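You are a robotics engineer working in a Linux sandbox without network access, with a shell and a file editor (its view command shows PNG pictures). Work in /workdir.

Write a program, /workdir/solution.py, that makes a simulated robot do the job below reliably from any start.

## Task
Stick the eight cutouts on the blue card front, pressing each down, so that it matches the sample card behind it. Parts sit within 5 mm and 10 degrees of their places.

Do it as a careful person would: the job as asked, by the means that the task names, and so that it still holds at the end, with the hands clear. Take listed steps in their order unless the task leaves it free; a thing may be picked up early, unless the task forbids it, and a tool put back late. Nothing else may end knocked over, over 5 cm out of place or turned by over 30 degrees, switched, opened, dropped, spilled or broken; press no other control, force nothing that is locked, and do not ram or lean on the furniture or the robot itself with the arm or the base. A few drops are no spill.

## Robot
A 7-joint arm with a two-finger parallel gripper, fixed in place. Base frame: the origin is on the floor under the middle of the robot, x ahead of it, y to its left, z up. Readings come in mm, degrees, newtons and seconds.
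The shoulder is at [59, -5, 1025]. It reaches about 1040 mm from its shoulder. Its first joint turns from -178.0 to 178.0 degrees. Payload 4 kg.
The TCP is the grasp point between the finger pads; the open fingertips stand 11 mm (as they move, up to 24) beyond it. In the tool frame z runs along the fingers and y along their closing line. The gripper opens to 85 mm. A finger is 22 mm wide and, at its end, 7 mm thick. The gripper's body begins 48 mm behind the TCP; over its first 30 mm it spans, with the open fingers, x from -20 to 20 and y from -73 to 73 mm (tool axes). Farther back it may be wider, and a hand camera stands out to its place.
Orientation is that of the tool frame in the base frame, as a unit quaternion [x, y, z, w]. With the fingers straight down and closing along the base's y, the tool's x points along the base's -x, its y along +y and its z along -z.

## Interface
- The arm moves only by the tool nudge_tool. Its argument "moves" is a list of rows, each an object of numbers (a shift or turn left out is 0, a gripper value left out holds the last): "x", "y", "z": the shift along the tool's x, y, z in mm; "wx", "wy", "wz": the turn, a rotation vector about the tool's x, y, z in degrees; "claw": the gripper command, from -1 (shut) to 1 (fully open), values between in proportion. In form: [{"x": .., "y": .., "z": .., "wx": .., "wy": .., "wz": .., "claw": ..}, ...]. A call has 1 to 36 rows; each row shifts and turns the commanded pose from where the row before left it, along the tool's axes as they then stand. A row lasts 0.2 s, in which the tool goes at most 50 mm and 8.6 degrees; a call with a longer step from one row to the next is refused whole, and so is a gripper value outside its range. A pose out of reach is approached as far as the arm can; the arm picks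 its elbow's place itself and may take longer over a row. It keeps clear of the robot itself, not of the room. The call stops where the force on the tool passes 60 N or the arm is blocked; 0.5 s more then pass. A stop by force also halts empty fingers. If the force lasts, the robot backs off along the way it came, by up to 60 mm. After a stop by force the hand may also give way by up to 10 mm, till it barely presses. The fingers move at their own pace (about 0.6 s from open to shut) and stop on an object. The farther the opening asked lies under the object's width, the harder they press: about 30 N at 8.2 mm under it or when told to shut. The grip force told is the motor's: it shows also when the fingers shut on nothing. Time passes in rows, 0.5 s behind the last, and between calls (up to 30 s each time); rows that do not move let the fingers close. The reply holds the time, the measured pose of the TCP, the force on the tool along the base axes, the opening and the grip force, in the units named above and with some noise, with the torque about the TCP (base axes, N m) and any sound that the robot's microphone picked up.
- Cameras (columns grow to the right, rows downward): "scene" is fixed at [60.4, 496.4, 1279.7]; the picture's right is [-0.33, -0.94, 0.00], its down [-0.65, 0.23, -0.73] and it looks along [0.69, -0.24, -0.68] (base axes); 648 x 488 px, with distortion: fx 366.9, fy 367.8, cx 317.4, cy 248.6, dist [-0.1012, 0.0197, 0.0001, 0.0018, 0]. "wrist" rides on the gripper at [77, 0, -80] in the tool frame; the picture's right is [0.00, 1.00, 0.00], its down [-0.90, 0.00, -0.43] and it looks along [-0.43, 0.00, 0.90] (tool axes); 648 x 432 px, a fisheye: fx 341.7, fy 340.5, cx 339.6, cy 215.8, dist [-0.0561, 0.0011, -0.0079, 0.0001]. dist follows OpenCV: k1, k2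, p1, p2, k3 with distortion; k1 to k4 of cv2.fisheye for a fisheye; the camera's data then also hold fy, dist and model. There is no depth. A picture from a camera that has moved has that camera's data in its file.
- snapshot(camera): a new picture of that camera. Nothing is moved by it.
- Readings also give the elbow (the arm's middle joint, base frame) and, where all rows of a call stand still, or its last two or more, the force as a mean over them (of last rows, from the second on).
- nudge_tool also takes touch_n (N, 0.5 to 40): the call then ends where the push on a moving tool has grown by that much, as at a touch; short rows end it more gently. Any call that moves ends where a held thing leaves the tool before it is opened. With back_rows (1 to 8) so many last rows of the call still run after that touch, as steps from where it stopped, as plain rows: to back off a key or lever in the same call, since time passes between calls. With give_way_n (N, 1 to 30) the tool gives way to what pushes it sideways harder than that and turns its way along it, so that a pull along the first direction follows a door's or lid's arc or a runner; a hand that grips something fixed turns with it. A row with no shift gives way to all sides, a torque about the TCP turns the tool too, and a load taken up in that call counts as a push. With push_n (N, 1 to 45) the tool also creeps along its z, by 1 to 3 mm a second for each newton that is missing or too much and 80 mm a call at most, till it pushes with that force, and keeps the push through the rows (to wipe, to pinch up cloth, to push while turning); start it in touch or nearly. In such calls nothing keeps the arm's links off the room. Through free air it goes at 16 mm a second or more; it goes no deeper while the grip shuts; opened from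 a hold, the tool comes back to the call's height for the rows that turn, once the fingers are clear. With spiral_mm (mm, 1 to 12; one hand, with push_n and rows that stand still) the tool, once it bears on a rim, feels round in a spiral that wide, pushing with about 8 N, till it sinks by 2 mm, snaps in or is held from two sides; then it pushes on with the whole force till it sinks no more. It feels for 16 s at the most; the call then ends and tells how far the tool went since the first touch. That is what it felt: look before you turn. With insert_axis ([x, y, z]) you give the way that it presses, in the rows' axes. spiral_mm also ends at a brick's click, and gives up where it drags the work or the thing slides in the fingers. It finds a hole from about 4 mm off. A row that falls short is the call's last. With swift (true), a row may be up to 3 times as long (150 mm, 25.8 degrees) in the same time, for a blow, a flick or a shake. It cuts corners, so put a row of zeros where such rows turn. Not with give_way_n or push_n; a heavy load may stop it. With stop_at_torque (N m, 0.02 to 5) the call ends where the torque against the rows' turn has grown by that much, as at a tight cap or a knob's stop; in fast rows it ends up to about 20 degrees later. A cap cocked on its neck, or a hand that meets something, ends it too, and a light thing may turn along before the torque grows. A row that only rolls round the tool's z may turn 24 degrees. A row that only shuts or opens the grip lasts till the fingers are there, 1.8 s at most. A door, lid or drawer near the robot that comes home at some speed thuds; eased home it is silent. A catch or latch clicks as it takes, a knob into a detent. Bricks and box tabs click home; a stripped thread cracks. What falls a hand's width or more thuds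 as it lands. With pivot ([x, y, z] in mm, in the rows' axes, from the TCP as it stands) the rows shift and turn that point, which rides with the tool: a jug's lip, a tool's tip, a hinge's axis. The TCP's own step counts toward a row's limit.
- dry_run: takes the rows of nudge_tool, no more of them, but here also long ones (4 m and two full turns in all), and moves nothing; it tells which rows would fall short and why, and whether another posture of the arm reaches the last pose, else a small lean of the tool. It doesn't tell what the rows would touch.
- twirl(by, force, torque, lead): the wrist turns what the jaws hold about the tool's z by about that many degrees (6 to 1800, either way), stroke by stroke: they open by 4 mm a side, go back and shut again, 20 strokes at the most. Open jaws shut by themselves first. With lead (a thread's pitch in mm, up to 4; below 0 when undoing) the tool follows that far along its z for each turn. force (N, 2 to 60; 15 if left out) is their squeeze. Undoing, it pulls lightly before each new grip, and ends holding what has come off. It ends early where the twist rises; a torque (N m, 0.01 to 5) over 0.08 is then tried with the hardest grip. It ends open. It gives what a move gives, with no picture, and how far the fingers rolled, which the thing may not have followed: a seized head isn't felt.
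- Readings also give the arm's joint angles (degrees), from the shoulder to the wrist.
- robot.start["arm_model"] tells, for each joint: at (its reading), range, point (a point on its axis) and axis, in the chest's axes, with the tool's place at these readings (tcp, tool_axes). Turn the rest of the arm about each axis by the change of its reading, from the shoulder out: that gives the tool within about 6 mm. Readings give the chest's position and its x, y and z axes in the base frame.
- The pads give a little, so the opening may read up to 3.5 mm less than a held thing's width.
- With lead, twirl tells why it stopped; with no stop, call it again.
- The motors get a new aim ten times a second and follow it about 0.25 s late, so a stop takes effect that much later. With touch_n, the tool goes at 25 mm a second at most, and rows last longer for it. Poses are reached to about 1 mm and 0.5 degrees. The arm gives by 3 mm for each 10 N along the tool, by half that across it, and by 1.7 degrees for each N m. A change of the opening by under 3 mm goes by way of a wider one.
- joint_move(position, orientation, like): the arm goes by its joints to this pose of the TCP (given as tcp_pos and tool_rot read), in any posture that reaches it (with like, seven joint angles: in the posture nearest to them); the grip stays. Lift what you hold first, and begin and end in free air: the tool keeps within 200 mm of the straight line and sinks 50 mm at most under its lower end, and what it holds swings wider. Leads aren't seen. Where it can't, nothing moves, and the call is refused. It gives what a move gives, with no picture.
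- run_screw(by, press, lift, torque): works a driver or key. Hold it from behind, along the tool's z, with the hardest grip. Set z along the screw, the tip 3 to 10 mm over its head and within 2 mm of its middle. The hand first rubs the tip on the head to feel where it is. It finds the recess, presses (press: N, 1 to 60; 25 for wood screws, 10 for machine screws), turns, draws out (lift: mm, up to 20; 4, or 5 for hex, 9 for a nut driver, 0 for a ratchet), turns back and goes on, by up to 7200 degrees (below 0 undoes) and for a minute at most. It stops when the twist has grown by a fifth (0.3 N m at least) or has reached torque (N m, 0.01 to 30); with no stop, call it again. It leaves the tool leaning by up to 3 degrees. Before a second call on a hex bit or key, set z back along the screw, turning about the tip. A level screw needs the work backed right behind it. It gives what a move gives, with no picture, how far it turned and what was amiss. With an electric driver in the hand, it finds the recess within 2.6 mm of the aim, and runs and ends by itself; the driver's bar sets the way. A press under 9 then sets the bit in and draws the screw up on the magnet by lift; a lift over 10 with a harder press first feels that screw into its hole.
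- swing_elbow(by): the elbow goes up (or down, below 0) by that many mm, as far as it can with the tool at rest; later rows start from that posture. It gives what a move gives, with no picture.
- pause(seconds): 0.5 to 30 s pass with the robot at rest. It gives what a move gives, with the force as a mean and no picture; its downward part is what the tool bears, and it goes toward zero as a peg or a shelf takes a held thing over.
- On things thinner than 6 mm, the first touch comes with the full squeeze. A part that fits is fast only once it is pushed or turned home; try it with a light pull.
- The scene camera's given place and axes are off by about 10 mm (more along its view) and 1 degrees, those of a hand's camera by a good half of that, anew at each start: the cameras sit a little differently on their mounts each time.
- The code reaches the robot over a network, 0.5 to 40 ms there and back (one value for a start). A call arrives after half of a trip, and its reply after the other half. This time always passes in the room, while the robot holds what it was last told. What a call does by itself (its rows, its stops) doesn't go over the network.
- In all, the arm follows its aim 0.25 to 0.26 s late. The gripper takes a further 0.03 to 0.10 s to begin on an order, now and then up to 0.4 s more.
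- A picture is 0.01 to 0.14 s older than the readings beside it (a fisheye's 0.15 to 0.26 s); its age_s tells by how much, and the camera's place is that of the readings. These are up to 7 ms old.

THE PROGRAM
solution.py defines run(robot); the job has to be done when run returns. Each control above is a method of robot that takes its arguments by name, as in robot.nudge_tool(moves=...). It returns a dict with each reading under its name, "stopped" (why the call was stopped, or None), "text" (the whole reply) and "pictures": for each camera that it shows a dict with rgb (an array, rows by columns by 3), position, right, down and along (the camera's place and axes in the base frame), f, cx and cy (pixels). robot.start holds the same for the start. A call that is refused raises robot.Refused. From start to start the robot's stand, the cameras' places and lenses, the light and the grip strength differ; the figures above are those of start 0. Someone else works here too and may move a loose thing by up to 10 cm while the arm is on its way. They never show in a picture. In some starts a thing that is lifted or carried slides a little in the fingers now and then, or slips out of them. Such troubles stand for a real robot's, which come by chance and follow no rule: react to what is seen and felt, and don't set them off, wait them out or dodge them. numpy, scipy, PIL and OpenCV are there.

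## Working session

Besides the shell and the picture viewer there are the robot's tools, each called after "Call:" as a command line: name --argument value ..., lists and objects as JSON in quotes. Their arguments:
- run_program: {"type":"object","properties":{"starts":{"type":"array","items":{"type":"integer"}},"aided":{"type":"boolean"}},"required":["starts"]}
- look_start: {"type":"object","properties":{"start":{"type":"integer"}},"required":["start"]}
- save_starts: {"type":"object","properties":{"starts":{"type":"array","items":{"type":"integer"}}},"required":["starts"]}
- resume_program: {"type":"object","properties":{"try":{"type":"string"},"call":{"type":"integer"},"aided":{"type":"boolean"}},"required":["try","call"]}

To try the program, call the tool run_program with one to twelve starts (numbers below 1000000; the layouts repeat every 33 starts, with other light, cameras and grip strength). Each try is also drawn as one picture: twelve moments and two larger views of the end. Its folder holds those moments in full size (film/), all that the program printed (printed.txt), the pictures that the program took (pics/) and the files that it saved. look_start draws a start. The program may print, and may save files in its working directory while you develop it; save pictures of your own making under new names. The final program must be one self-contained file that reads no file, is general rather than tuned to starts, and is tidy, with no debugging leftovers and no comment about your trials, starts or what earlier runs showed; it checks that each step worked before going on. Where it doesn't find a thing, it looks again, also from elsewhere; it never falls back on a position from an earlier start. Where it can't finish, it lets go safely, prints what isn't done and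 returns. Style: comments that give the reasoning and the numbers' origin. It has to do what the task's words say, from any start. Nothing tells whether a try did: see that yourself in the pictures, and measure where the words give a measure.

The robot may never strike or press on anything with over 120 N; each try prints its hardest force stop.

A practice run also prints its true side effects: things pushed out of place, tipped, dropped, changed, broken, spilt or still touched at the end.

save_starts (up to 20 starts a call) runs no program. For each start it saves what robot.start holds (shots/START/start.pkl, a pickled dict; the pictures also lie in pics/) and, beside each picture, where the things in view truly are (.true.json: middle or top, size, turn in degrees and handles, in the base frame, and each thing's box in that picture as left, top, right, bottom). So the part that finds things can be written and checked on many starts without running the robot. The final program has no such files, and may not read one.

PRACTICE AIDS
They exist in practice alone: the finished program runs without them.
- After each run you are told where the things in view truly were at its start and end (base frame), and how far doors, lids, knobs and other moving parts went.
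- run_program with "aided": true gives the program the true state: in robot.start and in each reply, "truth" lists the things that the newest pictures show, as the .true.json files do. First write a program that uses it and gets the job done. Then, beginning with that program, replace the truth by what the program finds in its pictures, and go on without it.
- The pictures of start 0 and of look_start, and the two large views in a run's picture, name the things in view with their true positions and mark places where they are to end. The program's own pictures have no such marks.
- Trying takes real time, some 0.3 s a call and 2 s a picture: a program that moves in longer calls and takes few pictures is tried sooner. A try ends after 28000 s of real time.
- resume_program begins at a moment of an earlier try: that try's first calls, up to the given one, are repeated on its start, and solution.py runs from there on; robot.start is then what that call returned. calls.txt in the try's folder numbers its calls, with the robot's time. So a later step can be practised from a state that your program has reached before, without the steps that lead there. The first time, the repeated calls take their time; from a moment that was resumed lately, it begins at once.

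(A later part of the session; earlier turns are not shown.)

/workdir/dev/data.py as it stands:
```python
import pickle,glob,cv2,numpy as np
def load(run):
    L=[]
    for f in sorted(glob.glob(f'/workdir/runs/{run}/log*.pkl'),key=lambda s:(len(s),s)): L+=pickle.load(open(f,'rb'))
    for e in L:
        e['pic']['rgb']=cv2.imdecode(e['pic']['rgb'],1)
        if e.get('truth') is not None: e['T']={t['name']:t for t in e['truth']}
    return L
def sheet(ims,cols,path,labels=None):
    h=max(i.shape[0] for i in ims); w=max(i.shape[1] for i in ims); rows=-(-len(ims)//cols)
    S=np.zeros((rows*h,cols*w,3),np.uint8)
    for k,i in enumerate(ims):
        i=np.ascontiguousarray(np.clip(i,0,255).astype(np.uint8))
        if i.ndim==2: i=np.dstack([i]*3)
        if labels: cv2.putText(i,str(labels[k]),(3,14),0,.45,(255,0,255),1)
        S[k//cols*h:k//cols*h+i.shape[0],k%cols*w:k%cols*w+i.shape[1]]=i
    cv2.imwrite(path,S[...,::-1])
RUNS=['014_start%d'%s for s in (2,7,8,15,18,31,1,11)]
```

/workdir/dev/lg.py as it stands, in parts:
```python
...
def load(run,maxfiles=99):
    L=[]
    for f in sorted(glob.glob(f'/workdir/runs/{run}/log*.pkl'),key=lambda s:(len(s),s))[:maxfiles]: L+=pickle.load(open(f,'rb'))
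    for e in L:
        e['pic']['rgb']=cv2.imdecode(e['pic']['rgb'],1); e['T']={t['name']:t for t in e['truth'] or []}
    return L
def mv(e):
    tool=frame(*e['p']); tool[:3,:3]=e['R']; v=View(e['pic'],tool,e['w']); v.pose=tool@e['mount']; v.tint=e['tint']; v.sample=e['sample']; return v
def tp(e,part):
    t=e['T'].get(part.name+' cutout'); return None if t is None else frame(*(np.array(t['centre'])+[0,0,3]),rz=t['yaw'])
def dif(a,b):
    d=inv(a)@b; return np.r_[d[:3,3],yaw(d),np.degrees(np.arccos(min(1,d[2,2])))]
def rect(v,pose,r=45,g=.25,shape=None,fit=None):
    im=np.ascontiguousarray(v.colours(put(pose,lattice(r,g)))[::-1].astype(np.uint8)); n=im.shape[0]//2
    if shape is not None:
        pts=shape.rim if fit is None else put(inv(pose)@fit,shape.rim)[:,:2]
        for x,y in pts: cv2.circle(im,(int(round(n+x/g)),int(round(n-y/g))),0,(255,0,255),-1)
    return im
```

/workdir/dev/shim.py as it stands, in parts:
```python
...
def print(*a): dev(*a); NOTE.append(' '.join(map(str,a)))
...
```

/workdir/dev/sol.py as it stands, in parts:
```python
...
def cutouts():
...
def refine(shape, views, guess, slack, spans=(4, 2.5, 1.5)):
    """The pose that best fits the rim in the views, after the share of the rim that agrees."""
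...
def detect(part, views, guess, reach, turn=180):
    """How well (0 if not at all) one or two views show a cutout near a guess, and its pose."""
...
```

```bash
cd /workdir; grep -v "push" runs/018_start7/dev.txt | cut -c1-190 | awk '!/not recognised/ || c++<14' | head -70; echo; grep -h -B2 "disagree\|did not\|met some" runs/018_start{18,15,22}/dev.txt | cut -c1-170
```

```text
card [542.9 301.5 762.8] -44.92914922559835
felt [542.9 301.5 751.1]
cal [544.5 289.9 751.1] -45.02 mount [ 69.1  -5.4 -69.5] tint [ 96.1  98.  105.9]
sample [ -0.2 161.6  65.7]  bank[ -0.2 -44.1   6.    0. ] wave[-0.2 46.   6.   0.1]  body[-3.4  2.2  6.  12.1] aweed[-68.2   0.3   6.   -0.2] fish[59.1  3.5  6.  -0.1] shell[-8.2  1.6 12.  1
survey  bank[ 0.  -1.   0.1  0.4] wave[-0.5 -1.1  0.1  0.1]  body[ 1.2 -0.3  0.1 -0.3] aweed[ 0.9 -0.6  0.1 -0.2] fish[ 2.1  0.1  0.1 -2.2] shell[ 0.8 -0.1  0.1  0.7] eting[ 1.7  0.9  0.1 -0
78s call 34 log 13 measure sand bank err [-0.2 -0.2 -0.4 -0.1] tilt 0 true 0 at [-214.9  -45.1   10.5   -0.1]
  grip [0. 0. 0.] [-45.1   0.    0. ] gap 6 width 27.9
  held 27.9
Trying the sand bank again: it slipped out of the fingers.
  not recognised sand bank 15 log 14 guess off [115.9   3.1  -4.9   1. ] tilt 0
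  not recognised sand bank 120 log 14 guess off [115.9   3.1  -4.9   1. ] tilt 0
105s call 48 log 17 measure sand bank err [ 0.  -0.2 -0.1 -0.2] tilt 0 true 0 at [-211.8  -45.2   10.9   -1.1]
  grip [0. 0. 0.] [-46.2   0.    0. ] gap 6 width 27.8
  held 28.0
   STOP 54 stopped in row 10: the held thing left the tool; the commanded pose is
Trying the sand bank again: it slipped out of the fingers.
  not recognised sand bank 15 log 18 guess off [76.5  2.1 -0.9  1.8] tilt 1
  not recognised sand bank 120 log 18 guess off [76.5  2.1 -0.9  1.8] tilt 1
  fits sand bank False seen [-77.9  -0.4   0.   -1.3] true [-77.8  -0.1   0.9  -1.8] card [544.4 289.9] -45.2
134s call 62 log 21 measure sand bank err [ 0.1 -0.2 -0.6  0.4] tilt 0 true 1 at [-77.9 -44.5   6.3  -1.4]
  grip [50.  0.  0.] [-46.6   0.    0. ] gap 6 width 26.0
  held 25.8
  hand: seen [-0.5 -0.6 -0.   0.8] true [-0.7 -1.   0.4  1.3] 0
  fits sand bank True seen [-0.2 -0.5  0.   0.2] true [ 0.6 -0.4 -0.1 -0. ] card [544.2 289.8] -45.0
  fits sand bank True seen [-0.1 -0.3  0.   0.2] true [ 0.4 -0.7 -0.1  0. ] card [544.6 289.8] -45.0
200s call 98 log 26 measure wave err [-0.  -0.2 -0.2 -0. ] tilt 0 true 0 at [215.2 -44.9  10.7   0. ]
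  grip [0. 0. 0.] [-45.   0.   0.] gap 6 width 22.3
  held 23.3
Trying the wave again: it slipped out of the fingers.
  not recognised wave 15 log 27 guess off [-123.2   65.6   -2.9   -0. ] tilt 27
220s call 110 log 29 measure wave err [-0.4 -1.4 -0.3 -0.2] tilt 26 true 27 at [207.  -56.7   8.7  -0.1]
  grip [-59.  -0.   0.] [-45.2   0.    0. ] gap 6 width 24.1
Trying the wave again: the fingers did not close on it.
  not recognised wave 15 log 30 guess off [ 0.7  4.4 -4.3  3.8] tilt 90
  not recognised wave 120 log 30 guess off [ 0.7  4.4 -4.3  3.8] tilt 90
Going on with the others: the wave was not found.
334s call 166 log 54 measure turtle body err [ 0.5  0.1 -1.   0.2] tilt 2 true 0 at [189.5  32.5  10.    0.2]
  grip [  0.   0. -90.] [-134.8    0.     0. ] gap 6 width 72.0
  held 71.6
Trying the turtle body again: it slipped out of the fingers.
  not recognised turtle body 15 log 55 guess off [-128.5  -14.9   -2.9    8.6] tilt 8
  not recognised turtle body 120 log 55 guess off [-128.5  -14.9   -2.9    8.6] tilt 8
367s call 181 log 58 measure turtle body err [ 0.9 -0.1 -3.5  0.1] tilt 1 true 8 at [153.1  26.6   5.5   2.1]
  grip [10. -0.  0.] [-42.9   0.    0. ] gap 6 width 57.2
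  held 57.3
  hand: seen [ 1.2 -0.1 -0.   0.3] true [-0.9 -0.3  3.7  0.2] 8
  fits turtle body False seen [0.6 3.3 0.  0.5] true [ 0.   2.8 -0.1  1.2] card [542.2 288.7] -45.3
396s call 198 log 61 measure turtle body err [ 0.8  0.2 -1.4 -0.5] tilt 2 true 0 at [-3.3  5.4  4.5 12.8]
  grip [  0.   0. -90.] [-122.6    0.     0. ] gap 6 width 72.0
  held 71.5
  hand: seen [ 1.  -0.5  0.  -0. ] true [0.4 1.2 1.8 0.1] 0
  fits turtle body False seen [-0.2  2.3  0.  -0.2] true [-0.5  1.7 -0.1 -0.1] card [542.3 288.4] -45.0
424s call 215 log 64 measure turtle body err [ 0.3  0.3 -1.3 -0.1] tilt 2 true 0 at [-4.   4.1  4.6 12. ]
  grip [  0.   0. -90.] [-123.1    0.     0. ] gap 6 width 72.0
  held 71.8
  hand: seen [ 0.1 -0.2  0.  -0.2] true [-0.8  1.2  1.3  0. ] 0
  fits turtle body True seen [-0.7  0.5  0.   0.5] true [-1.5  0.6 -0.1  0.2] card [542.7 288.7] -45.4
  fits turtle body True seen [-0.7  0.9  0.   0.7] true [-1.4  0.1 -0.1  0.1] card [542.9 289.2] -45.2
470s call 241 log 69 measure seaweed err [ 0.1  0.1  0.2 -0. ] tilt 0 true 0 at [280.2  33.7  11.2   0.2]
  grip [  0.   -9.5 -93. ] [-138.    0.    0.] gap 6 width 14.4
  held 14.5
Trying the seaweed again: it slipped out of the fingers.
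  not recognised seaweed 15 log 70 guess off [-91.9 -10.3  -4.9  -1.3] tilt 0
492s call 253 log 72 measure seaweed err [ 0.5  0.   1.1 -0.5] tilt 0 true 0 at [279.1  35.1  12.1   0.8]
  grip [  0.   -9.5 -93. ] [-137.5    0.     0. ] gap 6 width 14.5
  held 14.9
  hand: seen [-0.4  0.9  0.   1.2] true [-0.6  0.2 -0.8  1.3] 1
  fits seaweed True seen [-0.2 -0.7  0.  -0.5] true [-1.2 -0.7 -0.1 -0.3] card [543.  288.9] -45.4
  fits seaweed True seen [-0.4 -0.7  0.  -0.4] true [-1.  -0.8 -0.1 -0.4] card [543.  289.1] -45.4
537s call 278 log 77 measure fish err [ 0.2  0.1  0.1 -1.9] tilt 9 true 0 at [-170.4   29.3   11.    -1.5]

  not recognised fish 120 log 50 guess off [101.  -19.3  -5.1  -3. ] tilt 0
  not recognised fish 20 log 53 guess off [-0.2 -1.1 -3.  -0.7] tilt 0
Trying the fish again: two views of it disagree.
--
  not recognised turtle shell 120 log 65 guess off [105.  -23.3   7.9   6.4] tilt 0
  not recognised turtle shell 20 log 68 guess off [ 0.5 -0.1  2.4  0.9] tilt 0
Trying the turtle shell again: two views of it disagree.
--
  not recognised greeting 120 log 76 guess off [ 85.  -67.4   6.9 179.7] tilt 2
  not recognised greeting 20 log 79 guess off [  1.   -0.2   0.4 179.1] tilt 2
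Trying the greeting again: two views of it disagree.
--
  not recognised seashell 120 log 87 guess off [-94.3 -99.5   7.9   2.4] tilt 0
  not recognised seashell 20 log 90 guess off [ 0.4  0.9  3.5 -0.6] tilt 0
Trying the seashell again: two views of it disagree.
--
  not recognised fish 120 log 57 guess off [96.2 -3.5 -4.8  2.6] tilt 0
  not recognised fish 20 log 60 guess off [ 0.4 -0.4 -2.5 -0.2] tilt 0
Trying the fish again: two views of it disagree.
--
582s call 324 log 71 measure turtle shell err [ 0.2  1.5 -4.  -2.5] tilt 28 true 22 at [-261.    41.2    6.9   -2.3]
  grip [  0.   0. -90.] [-133.4    0.     0. ] gap 6 width 46.6
Trying the turtle shell again: a finger met something beside it.
--
  not recognised greeting 120 log 82 guess off [114.1 -88.2   8.2  -1.4] tilt 0
  not recognised greeting 20 log 85 guess off [ 0.7  0.5  1.5 -0.5] tilt 0
Trying the greeting again: two views of it disagree.
--
  held 14.8
  hand: seen [-0.3  0.6  0.   0.9] true [-0.7  1.5  1.5  0.5] 2
Trying the seaweed again: it did not touch the card.
--
  not recognised fish 120 log 57 guess off [136.5 -19.6  -4.9  -2.8] tilt 0
  not recognised fish 20 log 60 guess off [ 0.6 -1.1 -2.7 -4.2] tilt 0
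Trying the fish again: two views of it disagree.
514s call 272 log 62 measure fish err [ 0.1 -0.4  2.   0.5] tilt 0 true 0 at [-165.4   29.    12.9    2.4]
  grip [0. 0. 0.] [-42.5   0.    0. ] gap 6 width 19.6
Trying the fish again: the fingers did not close on it.
--
  not recognised turtle shell 120 log 70 guess off [116.7 -10.5   1.1   9. ] tilt 0
  not recognised turtle shell 20 log 73 guess off [ 0.5  0.4 -0.7  1.2] tilt 0
Trying the turtle shell again: two views of it disagree.
--
  not recognised greeting 120 log 81 guess off [108.8 -90.8   8.1  -0.1] tilt 0
  not recognised greeting 20 log 84 guess off [ 0.2 -0.3  1.5 -0.4] tilt 0
Trying the greeting again: two views of it disagree.
```

```bash
cd /workdir/dev; python - <<'EOF'
from lg import *
L=load('018_start7',8)
last={}; idx=[]
for i,e in enumerate(L):
    for n in ('wave cutout','fish cutout','card project board'):
        t=e['T'].get(n)
        if t and str(t)!=last.get(n): print(i,e['call'],e['tag'][-25:],n,t['centre'],t['yaw'],t['tilt'],t['foot_top_z']); last[n]=str(t); idx+=[i] if i>15 and i not in idx else []
idx=idx[:6]
sheet([L[i]['pic']['rgb'] for i in idx],3,'v.png',[f"{i} {L[i]['tag'][-22:]}" for i in idx])
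EOF
```

```text
0 4 n_code/prepare/find_card  wave cutout [665.0, 106.0, 759.0] -45.0 0 [756.0, 762.0]
0 4 n_code/prepare/find_card  fish cutout [445.0, 432.0, 759.0] -45.0 0 [756.0, 762.0]
0 4 n_code/prepare/find_card  card project board [580.0, 325.0, 748.0] -45.0 0 [740.0, 756.0]
27 106 n_code/assemble/find wave wave cutout [652.0, 104.0, 757.0] -45.0 27 [749.0, 765.0]
30 118 n_code/assemble/find wave wave cutout [647.0, 101.0, 761.0] -49.0 90 [749.0, 773.0]
30 118 n_code/assemble/find wave fish cutout [444.0, 431.0, 759.0] -45.0 0 [756.0, 762.0]
30 118 n_code/assemble/find wave card project board [578.0, 324.0, 748.0] -45.0 0 [740.0, 756.0]
78 286 n_code/assemble/find fish fish cutout [477.0, 410.0, 752.0] -45.0 180 [749.0, 755.0]
```

View /workdir/dev/v.png

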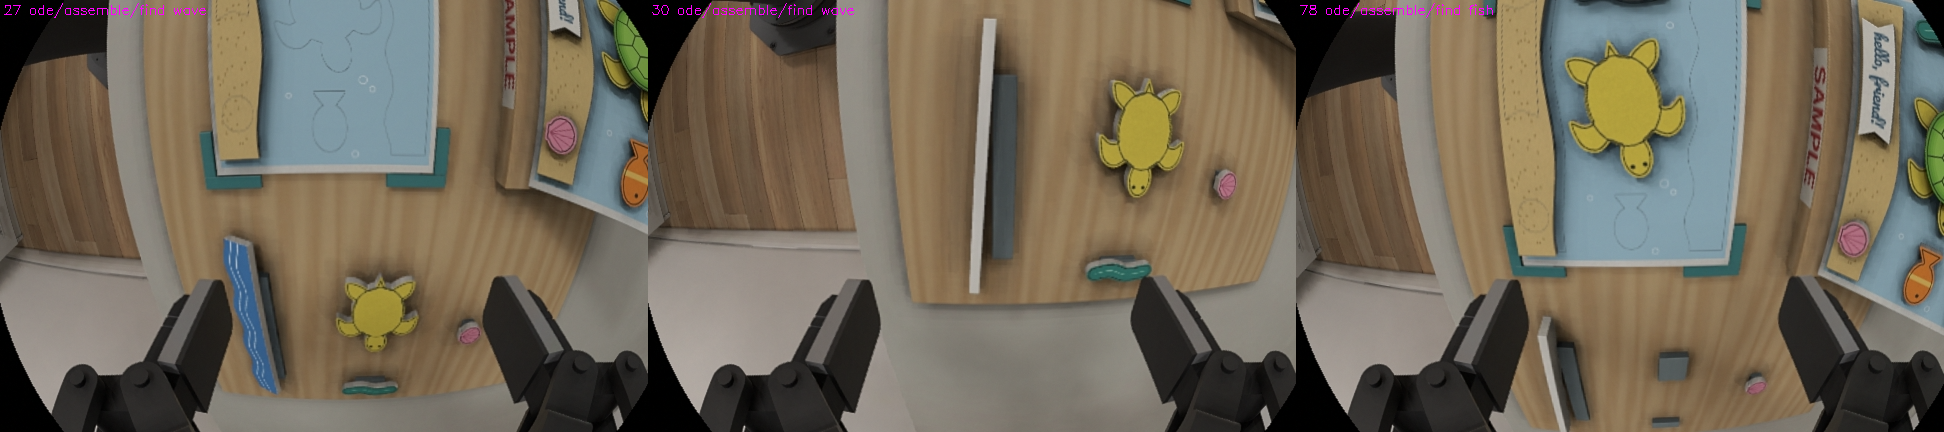

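```bash
cd /workdir; grep -h " measure " runs/018_start*/dev.txt | sed 's/.*measure//' | sort | awk '{print}' | cut -c1-110 | sed 's/  */ /g' | column -c 220; grep -B8 "did not touch" runs/018_start22/dev.txt | cut -c1-150
```

```text
  held 12.0
Trying the seaweed again: it slipped out of the fingers.
  not recognised seaweed 15 log 47 guess off [-131.   -56.9    2.1   18.6] tilt 0
  not recognised seaweed 120 log 47 guess off [-131.   -56.9    2.1   18.6] tilt 0
436s call 227 log 51 measure seaweed err [ 0.3 -0.6 -1.3 -1.3] tilt 1 true 0 at [103.3  15.1   2.6 -20.4]
  grip [  0.   -9.5 -93. ] [-158.3    0.     0. ] gap 6 width 14.4
  held 14.8
  hand: seen [-0.3  0.6  0.   0.9] true [-0.7  1.5  1.5  0.5] 2
Trying the seaweed again: it did not touch the card.bash: column: command not found
```

```bash
cd /workdir/dev; python - <<'EOF'
from lg import *
P={p.name:p for p in cutouts()}
L=load('018_start7',4); ims=[];lab=[]
def show(L,i,name,fit=None,r=45):
    e=L[i]; t=tp(e,P[name]); ims.append(rect(mv(e),t,r,r/150,P[name] if fit is not None else None,fit)); lab.append(f'{i} {name}')
for i in (79,80): show(L,i,'fish')
for name,i in (('turtle body',54),('turtle body',58),('fish',77)):
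    vs=[mv(L[i-1]),mv(L[i])]; t=tp(L[i],P[name]); s,p=detect(P[name],vs,t,20,15); print(name,s,dif(t,p), refine(P[name],vs,t,(5,5,1,.01,.01,15))[0], dif(t,refine(P[name],vs,t,(5,5,1,.01,.01,15))[1]))
    show(L,i-1,name,t); show(L,i,name,t)
sheet(ims,4,'v.png',lab)
EOF
```

```text
turtle body 1.7358468251737376 [ 0.46  0.16 -1.11  0.1   1.94] 0.7125 [ 0.39  0.23 -1.42 -0.09  0.  ]
turtle body 0 [ 0.24 -0.58 -9.17  0.4  19.42] 0.593103448275862 [ 1.08  0.46 -0.94 -0.16  0.  ]
fish 1.715348058058778 [ 0.29  0.13 -0.59 -2.98  1.61] 0.693069306930693 [ 0.29  0.22 -0.26 -2.58  0.  ]
```

View /workdir/dev/v.png

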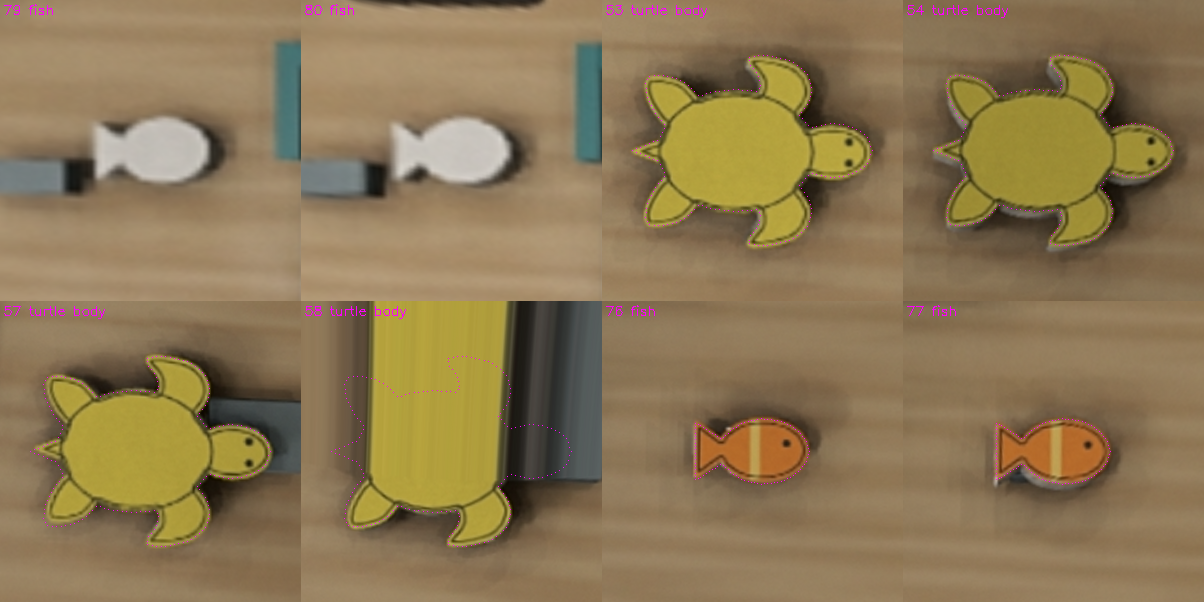

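```bash
cd /workdir/dev; wc -l sol.py; sed -n 1,380p sol.py
```

```text
1034 sol.py
"""Stick the eight cutouts on the blue card front so that it matches the sample card.

The program knows what the card and the cutouts look like, but not where anything is. It
  1. finds the card, feels its height and calibrates the wrist camera on its border,
  2. reads the place of every cutout from the sample card,
  3. lays the cutouts, lower layer first: it measures each where it lies, in the hand and
     after letting go, lays it anew if it is off or has fallen, and presses it down,
  4. checks the finished card and mends what is off.

Lengths are in mm, angles in degrees and forces in N. A pose is a 4 x 4 matrix. A flat thing's
pose is the middle of its top face, with x to the right and y upward in its artwork.
"""
import itertools
from collections import Counter

import cv2
import numpy as np
from numpy.linalg import inv, norm
from scipy import fft
from scipy.ndimage import gaussian_filter1d
from scipy.optimize import least_squares, minimize
from scipy.spatial.transform import Rotation

UP = np.array([0., 0., 1.])
THICK = 6.              # the foam of the cutouts
PAD = 11.               # half the width of a finger
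HOVER = 22.             # height over the grip or the place at which the hand stops to look
CRUISE = 50.            # the TCP's height over the card on its way: 14 mm clear of two layers
PRESS = 12.             # a firm fingertip's push, a tenth of what is allowed
GOOD = 2.2, 4.          # a cutout is laid anew beyond this: under half the task's 5 mm, 10 degrees
PASS = 4., 8.           # the task's limits less what the measurement may be off by


class Unfinished(Exception):
    """The job can't go on."""


class Mishap(Exception):
    """A step went wrong and has to be done again."""


# ---------------------------------------------------------------- geometry

def frame(x=0, y=0, z=0, rx=0, ry=0, rz=0):
    """The pose with this position and rotation vector."""
    pose = np.eye(4)
    pose[:3, :3] = Rotation.from_rotvec([rx, ry, rz], degrees=True).as_matrix()
    pose[:3, 3] = x, y, z
    return pose


def put(pose, points):
    """Points (x, y) or (x, y, z) of a pose's frame, in the frame around it."""
    points = np.asarray(points, float)
    return points @ pose[:3, :points.shape[-1]].T + pose[:3, 3]


def yaw(pose):
    return np.degrees(np.arctan2(pose[1, 0], pose[0, 0]))


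def level(pose):
    return frame(*pose[:3, 3], rz=yaw(pose))


def raised(pose, height):
    """The pose moved up or down to this height."""
    return frame(z=height - pose[2, 3]) @ pose


def best(results):
    """Of some (score, pose), the one with the highest score."""
    return max(results, key=lambda result: result[0])


def lattice(reach, step):
    """A square of points (x, y) round the origin."""
    row = step * np.arange(-(reach // step), reach // step + 1)
    return np.stack(np.meshgrid(row, row), -1)


# ---------------------------------------------------------------- what the things look like

class Shape:
    """A flat thing: its colour and its outline (anticlockwise).

    inked: a dark line runs just inside the rim and must not be taken for it.
    white: the top looks like the cut sides, so the rim that shows is partly the lower one.
    """

    def __init__(self, colour, corners, inked=False, white=False):
        self.colour, self.inked, self.white = np.array(colour, float), inked, white
        self.corners = np.array(corners, np.float32)
        self.area = cv2.contourArea(self.corners)
        self.radius = float(norm(self.corners, axis=1).max())
        loop = np.vstack([self.corners, self.corners[:1]])
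        way = np.r_[0, np.cumsum(norm(np.diff(loop, axis=0), axis=1))]
        at = np.linspace(0, way[-1], int(min(200, way[-1])), endpoint=False)
        behind, self.rim, ahead = (
            np.stack([np.interp((at + step) % way[-1], way, c) for c in loop.T], -1)
            for step in (-.8, 0, .8))
        self.normals = (ahead - behind)[:, ::-1] * [1, -1] / norm(ahead - behind, axis=1)[:, None]
        grid = lattice(self.radius, np.sqrt(self.area / 500)).reshape(-1, 2)
        self.inner = grid[self.depth(grid) > 2]

    def depth(self, points):
        """How far inside the outline the points are."""
        points = np.asarray(points)
        return np.reshape([cv2.pointPolygonTest(self.corners, (float(x), float(y)), True)
                           for x, y in points[..., :2].reshape(-1, 2)], points.shape[:-1])


class Cutout(Shape):
    """A shape to be laid, and what is known of it so far.

    grips: (x, y, direction of closing), the best first.
    twofold: it looks the same after half a turn.
    printed: the outline says too little about the turn, so the print has to tell it.
    """

    def __init__(self, name, colour, corners, grips, twofold=False, printed=False, **looks):
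        super().__init__(colour, corners, **looks)
        self.name, self.grips, self.twofold, self.printed = name, grips, twofold, printed
        self.grain = 1 + self.radius / 100      # of the coarse search: finer for small shapes
        self.pose = None                        # where it was last seen
        self.place = self.model = None          # from the sample: its pose on the card, its print
        self.under = []                         # from the sample: the cutouts that it lies on
        self.pressed = False
        self.failures = Counter()               # of each grip, since the cutout was last lifted


def mirrored(half):
    return half + [(x, -y) for x, y in half[::-1] if y]


def box(length, width):
    return mirrored([(length / 2, width / 2), (-length / 2, width / 2)])


def wavy(middle, height, period, crest):
    return [(x, middle + height * np.cos(2 * np.pi * (x - crest) / period))
            for x in range(78, -79, -3)]


# Outlines are traced from close pictures, to about 0.3 mm; colours are RGB in middling light.
WHITE = np.array([240., 233., 210.])
BODY = [(35.9, 0), (35.2, 2.5), (33.8, 4.6), (31.4, 6.4), (27.1, 7.8), (23.5, 8.1), (17.6, 6.8),
        (14, 10.6), (16, 12.8), (17.7, 16.5), (17.7, 19.6), (16.4, 22.8), (14.4, 25), (11.8, 26.7),
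        (7.5, 27.9), (2.6, 28.7), (-1.1, 28), (-.8, 25.8), (1.4, 23.1), (2.7, 19), (1.4, 17.8),
        (-5, 18.3), (-12, 17.5), (-16, 16.3), (-20, 20.2), (-22.8, 21.5), (-27.2, 22.6),
        (-31, 22.3), (-32.1, 19.8), (-31.4, 15.4), (-29, 10.9), (-26.2, 7.4), (-28, 3.3), (-36, 0)]
WEED = [(.1, -24.5), (2, -23.9), (4, -22.8), (5.9, -19.6), (5.7, -16.1), (4.4, -9.7), (4.5, -5.9),
        (6.9, .9), (7.7, 4.3), (7.9, 7.3), (7.4, 13.1), (5.6, 20.5), (3.3, 23.4)]
FISH = [(17, 0), (15.8, 3.7), (14.3, 5.6), (12.3, 7.2), (8.3, 9.2), (2.6, 9.8), (-2.3, 8.8),
        (-5.9, 6.8), (-9.2, 3.7), (-17, 8.7)]
SEASHELL = [(9.5, 0), (8.9, 3.5), (6.9, 7.1), (3.6, 9.5), (0, 10.2), (-2.5, 9.7), (-5.3, 8.3),
            (-7.9, 5.3), (-9.4, 4.4)]
STRIP_GRIPS = [(x, 0, 90) for x in (0, 25, -25, 50, -50, 67, -67)]


def cutouts():
    return [
        Cutout('sand bank', (240, 206, 133), [(-78, -14), (78, -14)] + wavy(11.5, 2.5, 104, 16.5),
               STRIP_GRIPS),
        Cutout('wave', (88, 145, 186), [(78, 12), (-78, 12)] + wavy(-10, 2, 39, 0)[::-1],
               STRIP_GRIPS),
        # Head to tail first: on the card its flippers leave no room for a finger.
        Cutout('turtle body', (245, 217, 80), mirrored(BODY), [(0, 0, 0), (2, 0, 90)], inked=True),
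        # Held by one bend it lies on the pads at three points; held in the middle it twists.
        Cutout('seaweed', (72, 146, 122), WEED + [(-x, -y) for x, y in WEED],
               [(0, -9.5, -3), (0, 9.5, -3), (0, 0, 90)], inked=True, twofold=True),
        Cutout('fish', (245, 146, 58), mirrored(FISH), [(0, 0, 90), (0, 0, 0), (-14, 0, 90)],
               inked=True),
        Cutout('turtle shell', (166, 214, 91),
               [(23.1 * np.cos(a), 18.2 * np.sin(a)) for a in np.radians(range(0, 360, 10))],
               [(0, 0, 90), (0, 0, 0), (0, 0, 45), (0, 0, 135)],
               inked=True, twofold=True, printed=True),
        Cutout('greeting', WHITE, mirrored([(27, 0), (31, 9), (-31, 9), (-27, 0)]),
               [(0, 0, 90), (16, 0, 90), (-16, 0, 90), (0, 0, 0)], white=True, printed=True),
        Cutout('seashell', (228, 146, 149), [(-y, x) for x, y in mirrored(SEASHELL)],
               [(0, 0, 0), (0, 0, 90), (0, 0, 45), (0, 0, 135)], inked=True, printed=True)]


# The card is 178 x 127 mm. Bare, it shows best by its blue face; with cutouts on it, by its white
# border, which is 4.7 mm wide at the short sides (at the long ones the strips hide its inner rim).
FACE = Shape((180, 212, 210), box(178, 127))
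BORDER = Shape(WHITE, FACE.corners)
BORDER.inner = FACE.rim - 2 * FACE.normals
SIDES = np.array(list(itertools.product((-1, 1), range(-54, 55, 3))))
BORDER.rim = np.vstack([FACE.rim, SIDES * [84.3, 1]])
BORDER.normals = np.vstack([FACE.normals, SIDES * [-1, 0]])
# Two bars hold each corner of the card; their tops are 5 mm above it.
HOLDERS = [(Shape(WHITE, box(*size)), frame(u * x, v * y, 5)) for u in (-1, 1) for v in (-1, 1)
           for size, x, y in (((33, 8), 81.5, 68.5), ((8, 33), 94, 56))]


# ---------------------------------------------------------------- seeing

def tip(opening):
    """How far the fingertips stand beyond the TCP: they swing on 57 mm links, from 11 to 24 mm."""
    return np.sqrt(57 ** 2 - ((opening - 12) / 2) ** 2) - 32.85


class View:
    """A picture, its camera and what stands in the way in it: the fingers and the sample."""

    def __init__(self, picture, tool=None, opening=None):
        self.lens, self.tool, self.opening = picture, tool, opening
        self.rgb = np.asarray(picture['rgb'], np.float32)
        self.pose = frame(*picture['position'])
        axes = np.array([picture[axis] for axis in ('right', 'down', 'along')]).T
        self.pose[:3, :3] = Rotation.from_matrix(axes).as_matrix()
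        self.tint, self.sample = np.ones(3), None

    def project(self, points, camera=None):
        camera = self.pose if camera is None else camera
        lens, k = self.lens, self.lens['dist']
        ray = (points - camera[:3, 3]) @ camera[:3, :3]
        aside = np.hypot(ray[..., 0], ray[..., 1]) + 1e-9
        # Beyond 1.1 rad a point is outside either picture, and the lens formulas fold back.
        angle = np.minimum(np.arctan2(aside, ray[..., 2]), 1.1)
        if lens.get('model') == 'fisheye':
            radius = angle * np.polyval([*k[::-1], 1], angle ** 2)
        else:
            radius = np.tan(angle) * np.polyval([k[1], k[0], 1], np.tan(angle) ** 2)
        flat = ray[..., :2] * (radius / aside)[..., None]
        return flat * [lens['f'], lens['fy']] + [lens['cx'], lens['cy']]

    def colours(self, points):
        pixels = self.project(points).astype(np.float32)
        found = cv2.remap(self.rgb, pixels.reshape(len(pixels), -1, 2), None, cv2.INTER_CUBIC,
                          borderMode=cv2.BORDER_REPLICATE)
        return np.clip(found.reshape(*pixels.shape[:-1], 3), 0, 255)

    def rays(self, pose, points):
        """The camera's place and its rays to the points, in the frame of a pose."""
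        eye = put(inv(pose), self.pose[:3, 3])
        return eye, np.moveaxis(put(inv(pose), points) - eye, -1, 0)

    def sees(self, points):
        pixels = self.project(points)
        seen = ((pixels > 1) & (pixels < np.array(self.rgb.shape[1::-1]) - 2)).all(-1)
        if self.tool is not None:
            # The fisheye's picture is a disc.
            seen &= norm(pixels - [self.lens['cx'], self.lens['cy']], axis=-1) < .94 * self.lens['f']
            # A ray is blocked where it crosses the fingers' slab above their tips and outside
            # their gap; their outer side flares toward the knuckles.
            eye, (x, y, z) = self.rays(self.tool, points)
            depth, half = tip(self.opening) + 1 - eye[2], self.opening / 2
            enter, leave = ((eye[0] + side * (PAD + 1)) / np.maximum(-x, 1e-6) for side in (-1, 1))
            leave = np.minimum(np.minimum(leave, 1), depth / np.maximum(z, 1e-6))
            seen &= ~((enter < leave) & (abs(eye[1] + leave * y) > half - 1)
                      & (abs(eye[1] + enter * y) < half + 12 + 1.5 * (depth - enter * z)))
        if self.sample is not None:
            # The cutouts on the sample must never be taken for loose ones.
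            eye, (x, y, z) = self.rays(self.sample, points)
            hit = (THICK - eye[2]) / np.minimum(z, -1e-6)
            seen &= ~((hit < 1) & (abs(eye[0] + hit * x) < 95) & (abs(eye[1] + hit * y) < 70))
        return seen


def colour_match(rgb, colour):
    """1 where a pixel may be this colour, from deep shade to overexposure, falling off to 0."""
    seen, own = np.log(rgb + 10), np.log(colour + 10)
    trust = np.where(rgb > 250, .01, 1)
    gain = np.clip((trust * (seen - own)).sum(-1) / trust.sum(-1), np.log(.3), np.log(1.4))
    off = seen - np.minimum(own + gain[..., None], np.log(265))
    # The most alike of the cutouts' colours are about 0.3 apart in these units.
    return np.exp(-(off ** 2).sum(-1) / (2 * .13 ** 2))


def search(shape, view, plane, reach, turn, grain):
    """The best score and pose of a shape on a plane, within +-reach and +-turn of its origin.

    Half the score is for the colour inside, half for edges that run along the outline.
    """
    margin = int(shape.radius / grain) + 2
    grid = lattice(reach + margin * grain, grain)
    points = put(plane, grid)
    rgb = view.colours(points)
    logs = cv2.GaussianBlur(np.log(rgb + 10), (0, 0), .8)
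    logs -= .6 * logs.mean(-1, keepdims=True)           # hue counts for more than shade
    slope = np.gradient(logs, axis=1) + 1j * np.gradient(logs, axis=0)
    # Squaring makes light-to-dark and dark-to-light alike; 0.015 is about the wood's grain.
    edges = (slope ** 2).sum(-1) / ((abs(slope) ** 2).sum(-1) + .015 ** 2)
    layers = [colour_match(rgb, shape.colour * view.tint), edges.real, edges.imag]
    size = (fft.next_fast_len(len(grid), real=True),) * 2
    layers = fft.rfft2(np.array(layers, np.float32) * view.sees(points), size)
    steps = int(turn / min(15, np.degrees(2.5 * grain / shape.radius)) + .9)
    results = []
    for angle in np.linspace(-turn, turn, 2 * steps + 1):
        spin = frame(rz=angle)[:2, :2].T
        along = (shape.normals @ spin @ [1, 1j]) ** 2
        stencil = np.zeros((3, *size), np.float32)
        for layer, spots, weights in zip(stencil, (shape.inner, shape.rim, shape.rim),
                                         (1, along.real, along.imag)):
            column, row = np.round(spots @ spin / grain).astype(int).T
            np.add.at(layer, (-row, -column), weights / len(spots) / 2)
        scores = fft.irfft2((layers * fft.rfft2(stencil)).sum(0), size)
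        inside = slice(margin, len(grid) - margin)
        _, score, _, (column, row) = cv2.minMaxLoc(scores[inside, inside])
        results.append((score, plane @ frame(*grid[row + margin, column + margin], rz=angle)))
    return best(results)


class Edges:
    """Where a view shows the rim of a shape, looked for within +-span of a pose."""

    def __init__(self, shape, view, pose, span):
        flat = np.zeros(len(shape.rim))
        rim, out = np.c_[shape.rim, flat], np.c_[shape.normals, flat]
        along = np.cross(UP, out)
        if shape.white:
            rim[((put(inv(pose), view.pose[:3, 3]) - rim) * out).sum(1) > 0, 2] = -THICK
        seen = view.sees(put(pose, rim - out)) & view.sees(put(pose, rim + 1.5 * out))
        inner = put(pose, shape.inner)
        shown = view.sees(inner)
        own = np.median(view.colours(inner[shown]), axis=0) + 1 if shown.any() else shape.colour
        hue = WHITE / norm(WHITE) if shape is BORDER else own / norm(own)

        # The rim is where the colour most quickly gets unlike the thing's own, going outward.
        steps = np.arange(-span - 1, span + 1.01, .2)
        lines = rim[:, None] + steps[:, None] * out[:, None]
        rgb = np.mean([view.colours(put(pose, lines + s * along[:, None])) for s in (-.5, 0, .5)], 0)
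        light = rgb @ hue
        unlike = norm(rgb - light[..., None] * hue, axis=-1) - (.1 if shape.inked else .35) * light
        rise = gaussian_filter1d(unlike / norm(own), 2, axis=1, order=1) / .2
        rise *= np.exp(-(steps / span) ** 2 / 2)
        top = rise[:, 2:-2].argmax(1) + 2
        before, peak, after = (rise[np.arange(len(rim)), top + i] for i in (-1, 0, 1))
        offset = steps[top] + .1 * (before - after) / np.minimum(before - 2 * peak + after, -1e-9)
        good = seen & (peak > .012) & (peak > before) & (peak > after)      # 0.012: over the noise

        def pixels(shift):
            return view.project(put(pose, (rim + shift)[good]))

        across = (pixels(.1 * along) - pixels(0))[:, ::-1] * [1, -1]
        self.across = across / ((pixels(out) - pixels(0)) * across).sum(1)[:, None]
        self.view, self.rim, self.found = view, rim[good], pixels(offset[:, None] * out)
        # A thing that is mostly hidden must not pass as a good fit.
        self.expected = max(seen.sum(), len(rim) * .45)

    def misfit(self, pose, camera=None):
        """How far outside the outline at this pose each piece of rim was seen, in mm."""
        shown = self.view.project(put(pose, self.rim), camera)
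        return ((self.found - shown) * self.across).sum(1)


def robust_fit(errors, x, slack, scale):
    """Least squares that discounts errors over scale and ties x to 0 within about slack."""
    for _ in range(4):
        weight = 1 / np.sqrt(1 + (errors(x) / scale) ** 2)
        x = least_squares(lambda x: np.r_[errors(x) * weight, x / slack], x, max_nfev=4).x
    return x


def refine(shape, views, guess, slack, spans=(4, 2.5, 1.5)):
    """The pose that best fits the rim in the views, after the share of the rim that agrees."""
    def errors(x):
        return np.concatenate([e.misfit(guess @ frame(*x)) for e in edges])

    x = np.zeros(6)
    for span in spans:
        edges = [Edges(shape, view, guess @ frame(*x), span) for view in views]
        x = robust_fit(errors, x, np.array(slack), span / 5)
    return (abs(errors(x)) < .6).sum() / sum(e.expected for e in edges), guess @ frame(*x)


def crossing(views, poses):
    """Where the cameras' rays to the poses' middles cross."""
    eyes = [view.pose[:3, 3] for view in views]
    rays = [pose[:3, 3] - eye for pose, eye in zip(poses, eyes)]
    aside = [np.eye(3) - np.outer(ray, ray) / (ray @ ray) for ray in rays]
    return np.linalg.solve(sum(aside), sum(a @ eye for a, eye in zip(aside, eyes)))


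def detect(part, views, guess, reach, turn=180):
    """How well (0 if not at all) one or two views show a cutout near a guess, and its pose."""
    def fit(plane, reach, turn, tilt):
        poses = [search(part, view, plane, reach, turn, part.grain)[1] for view in views]
```

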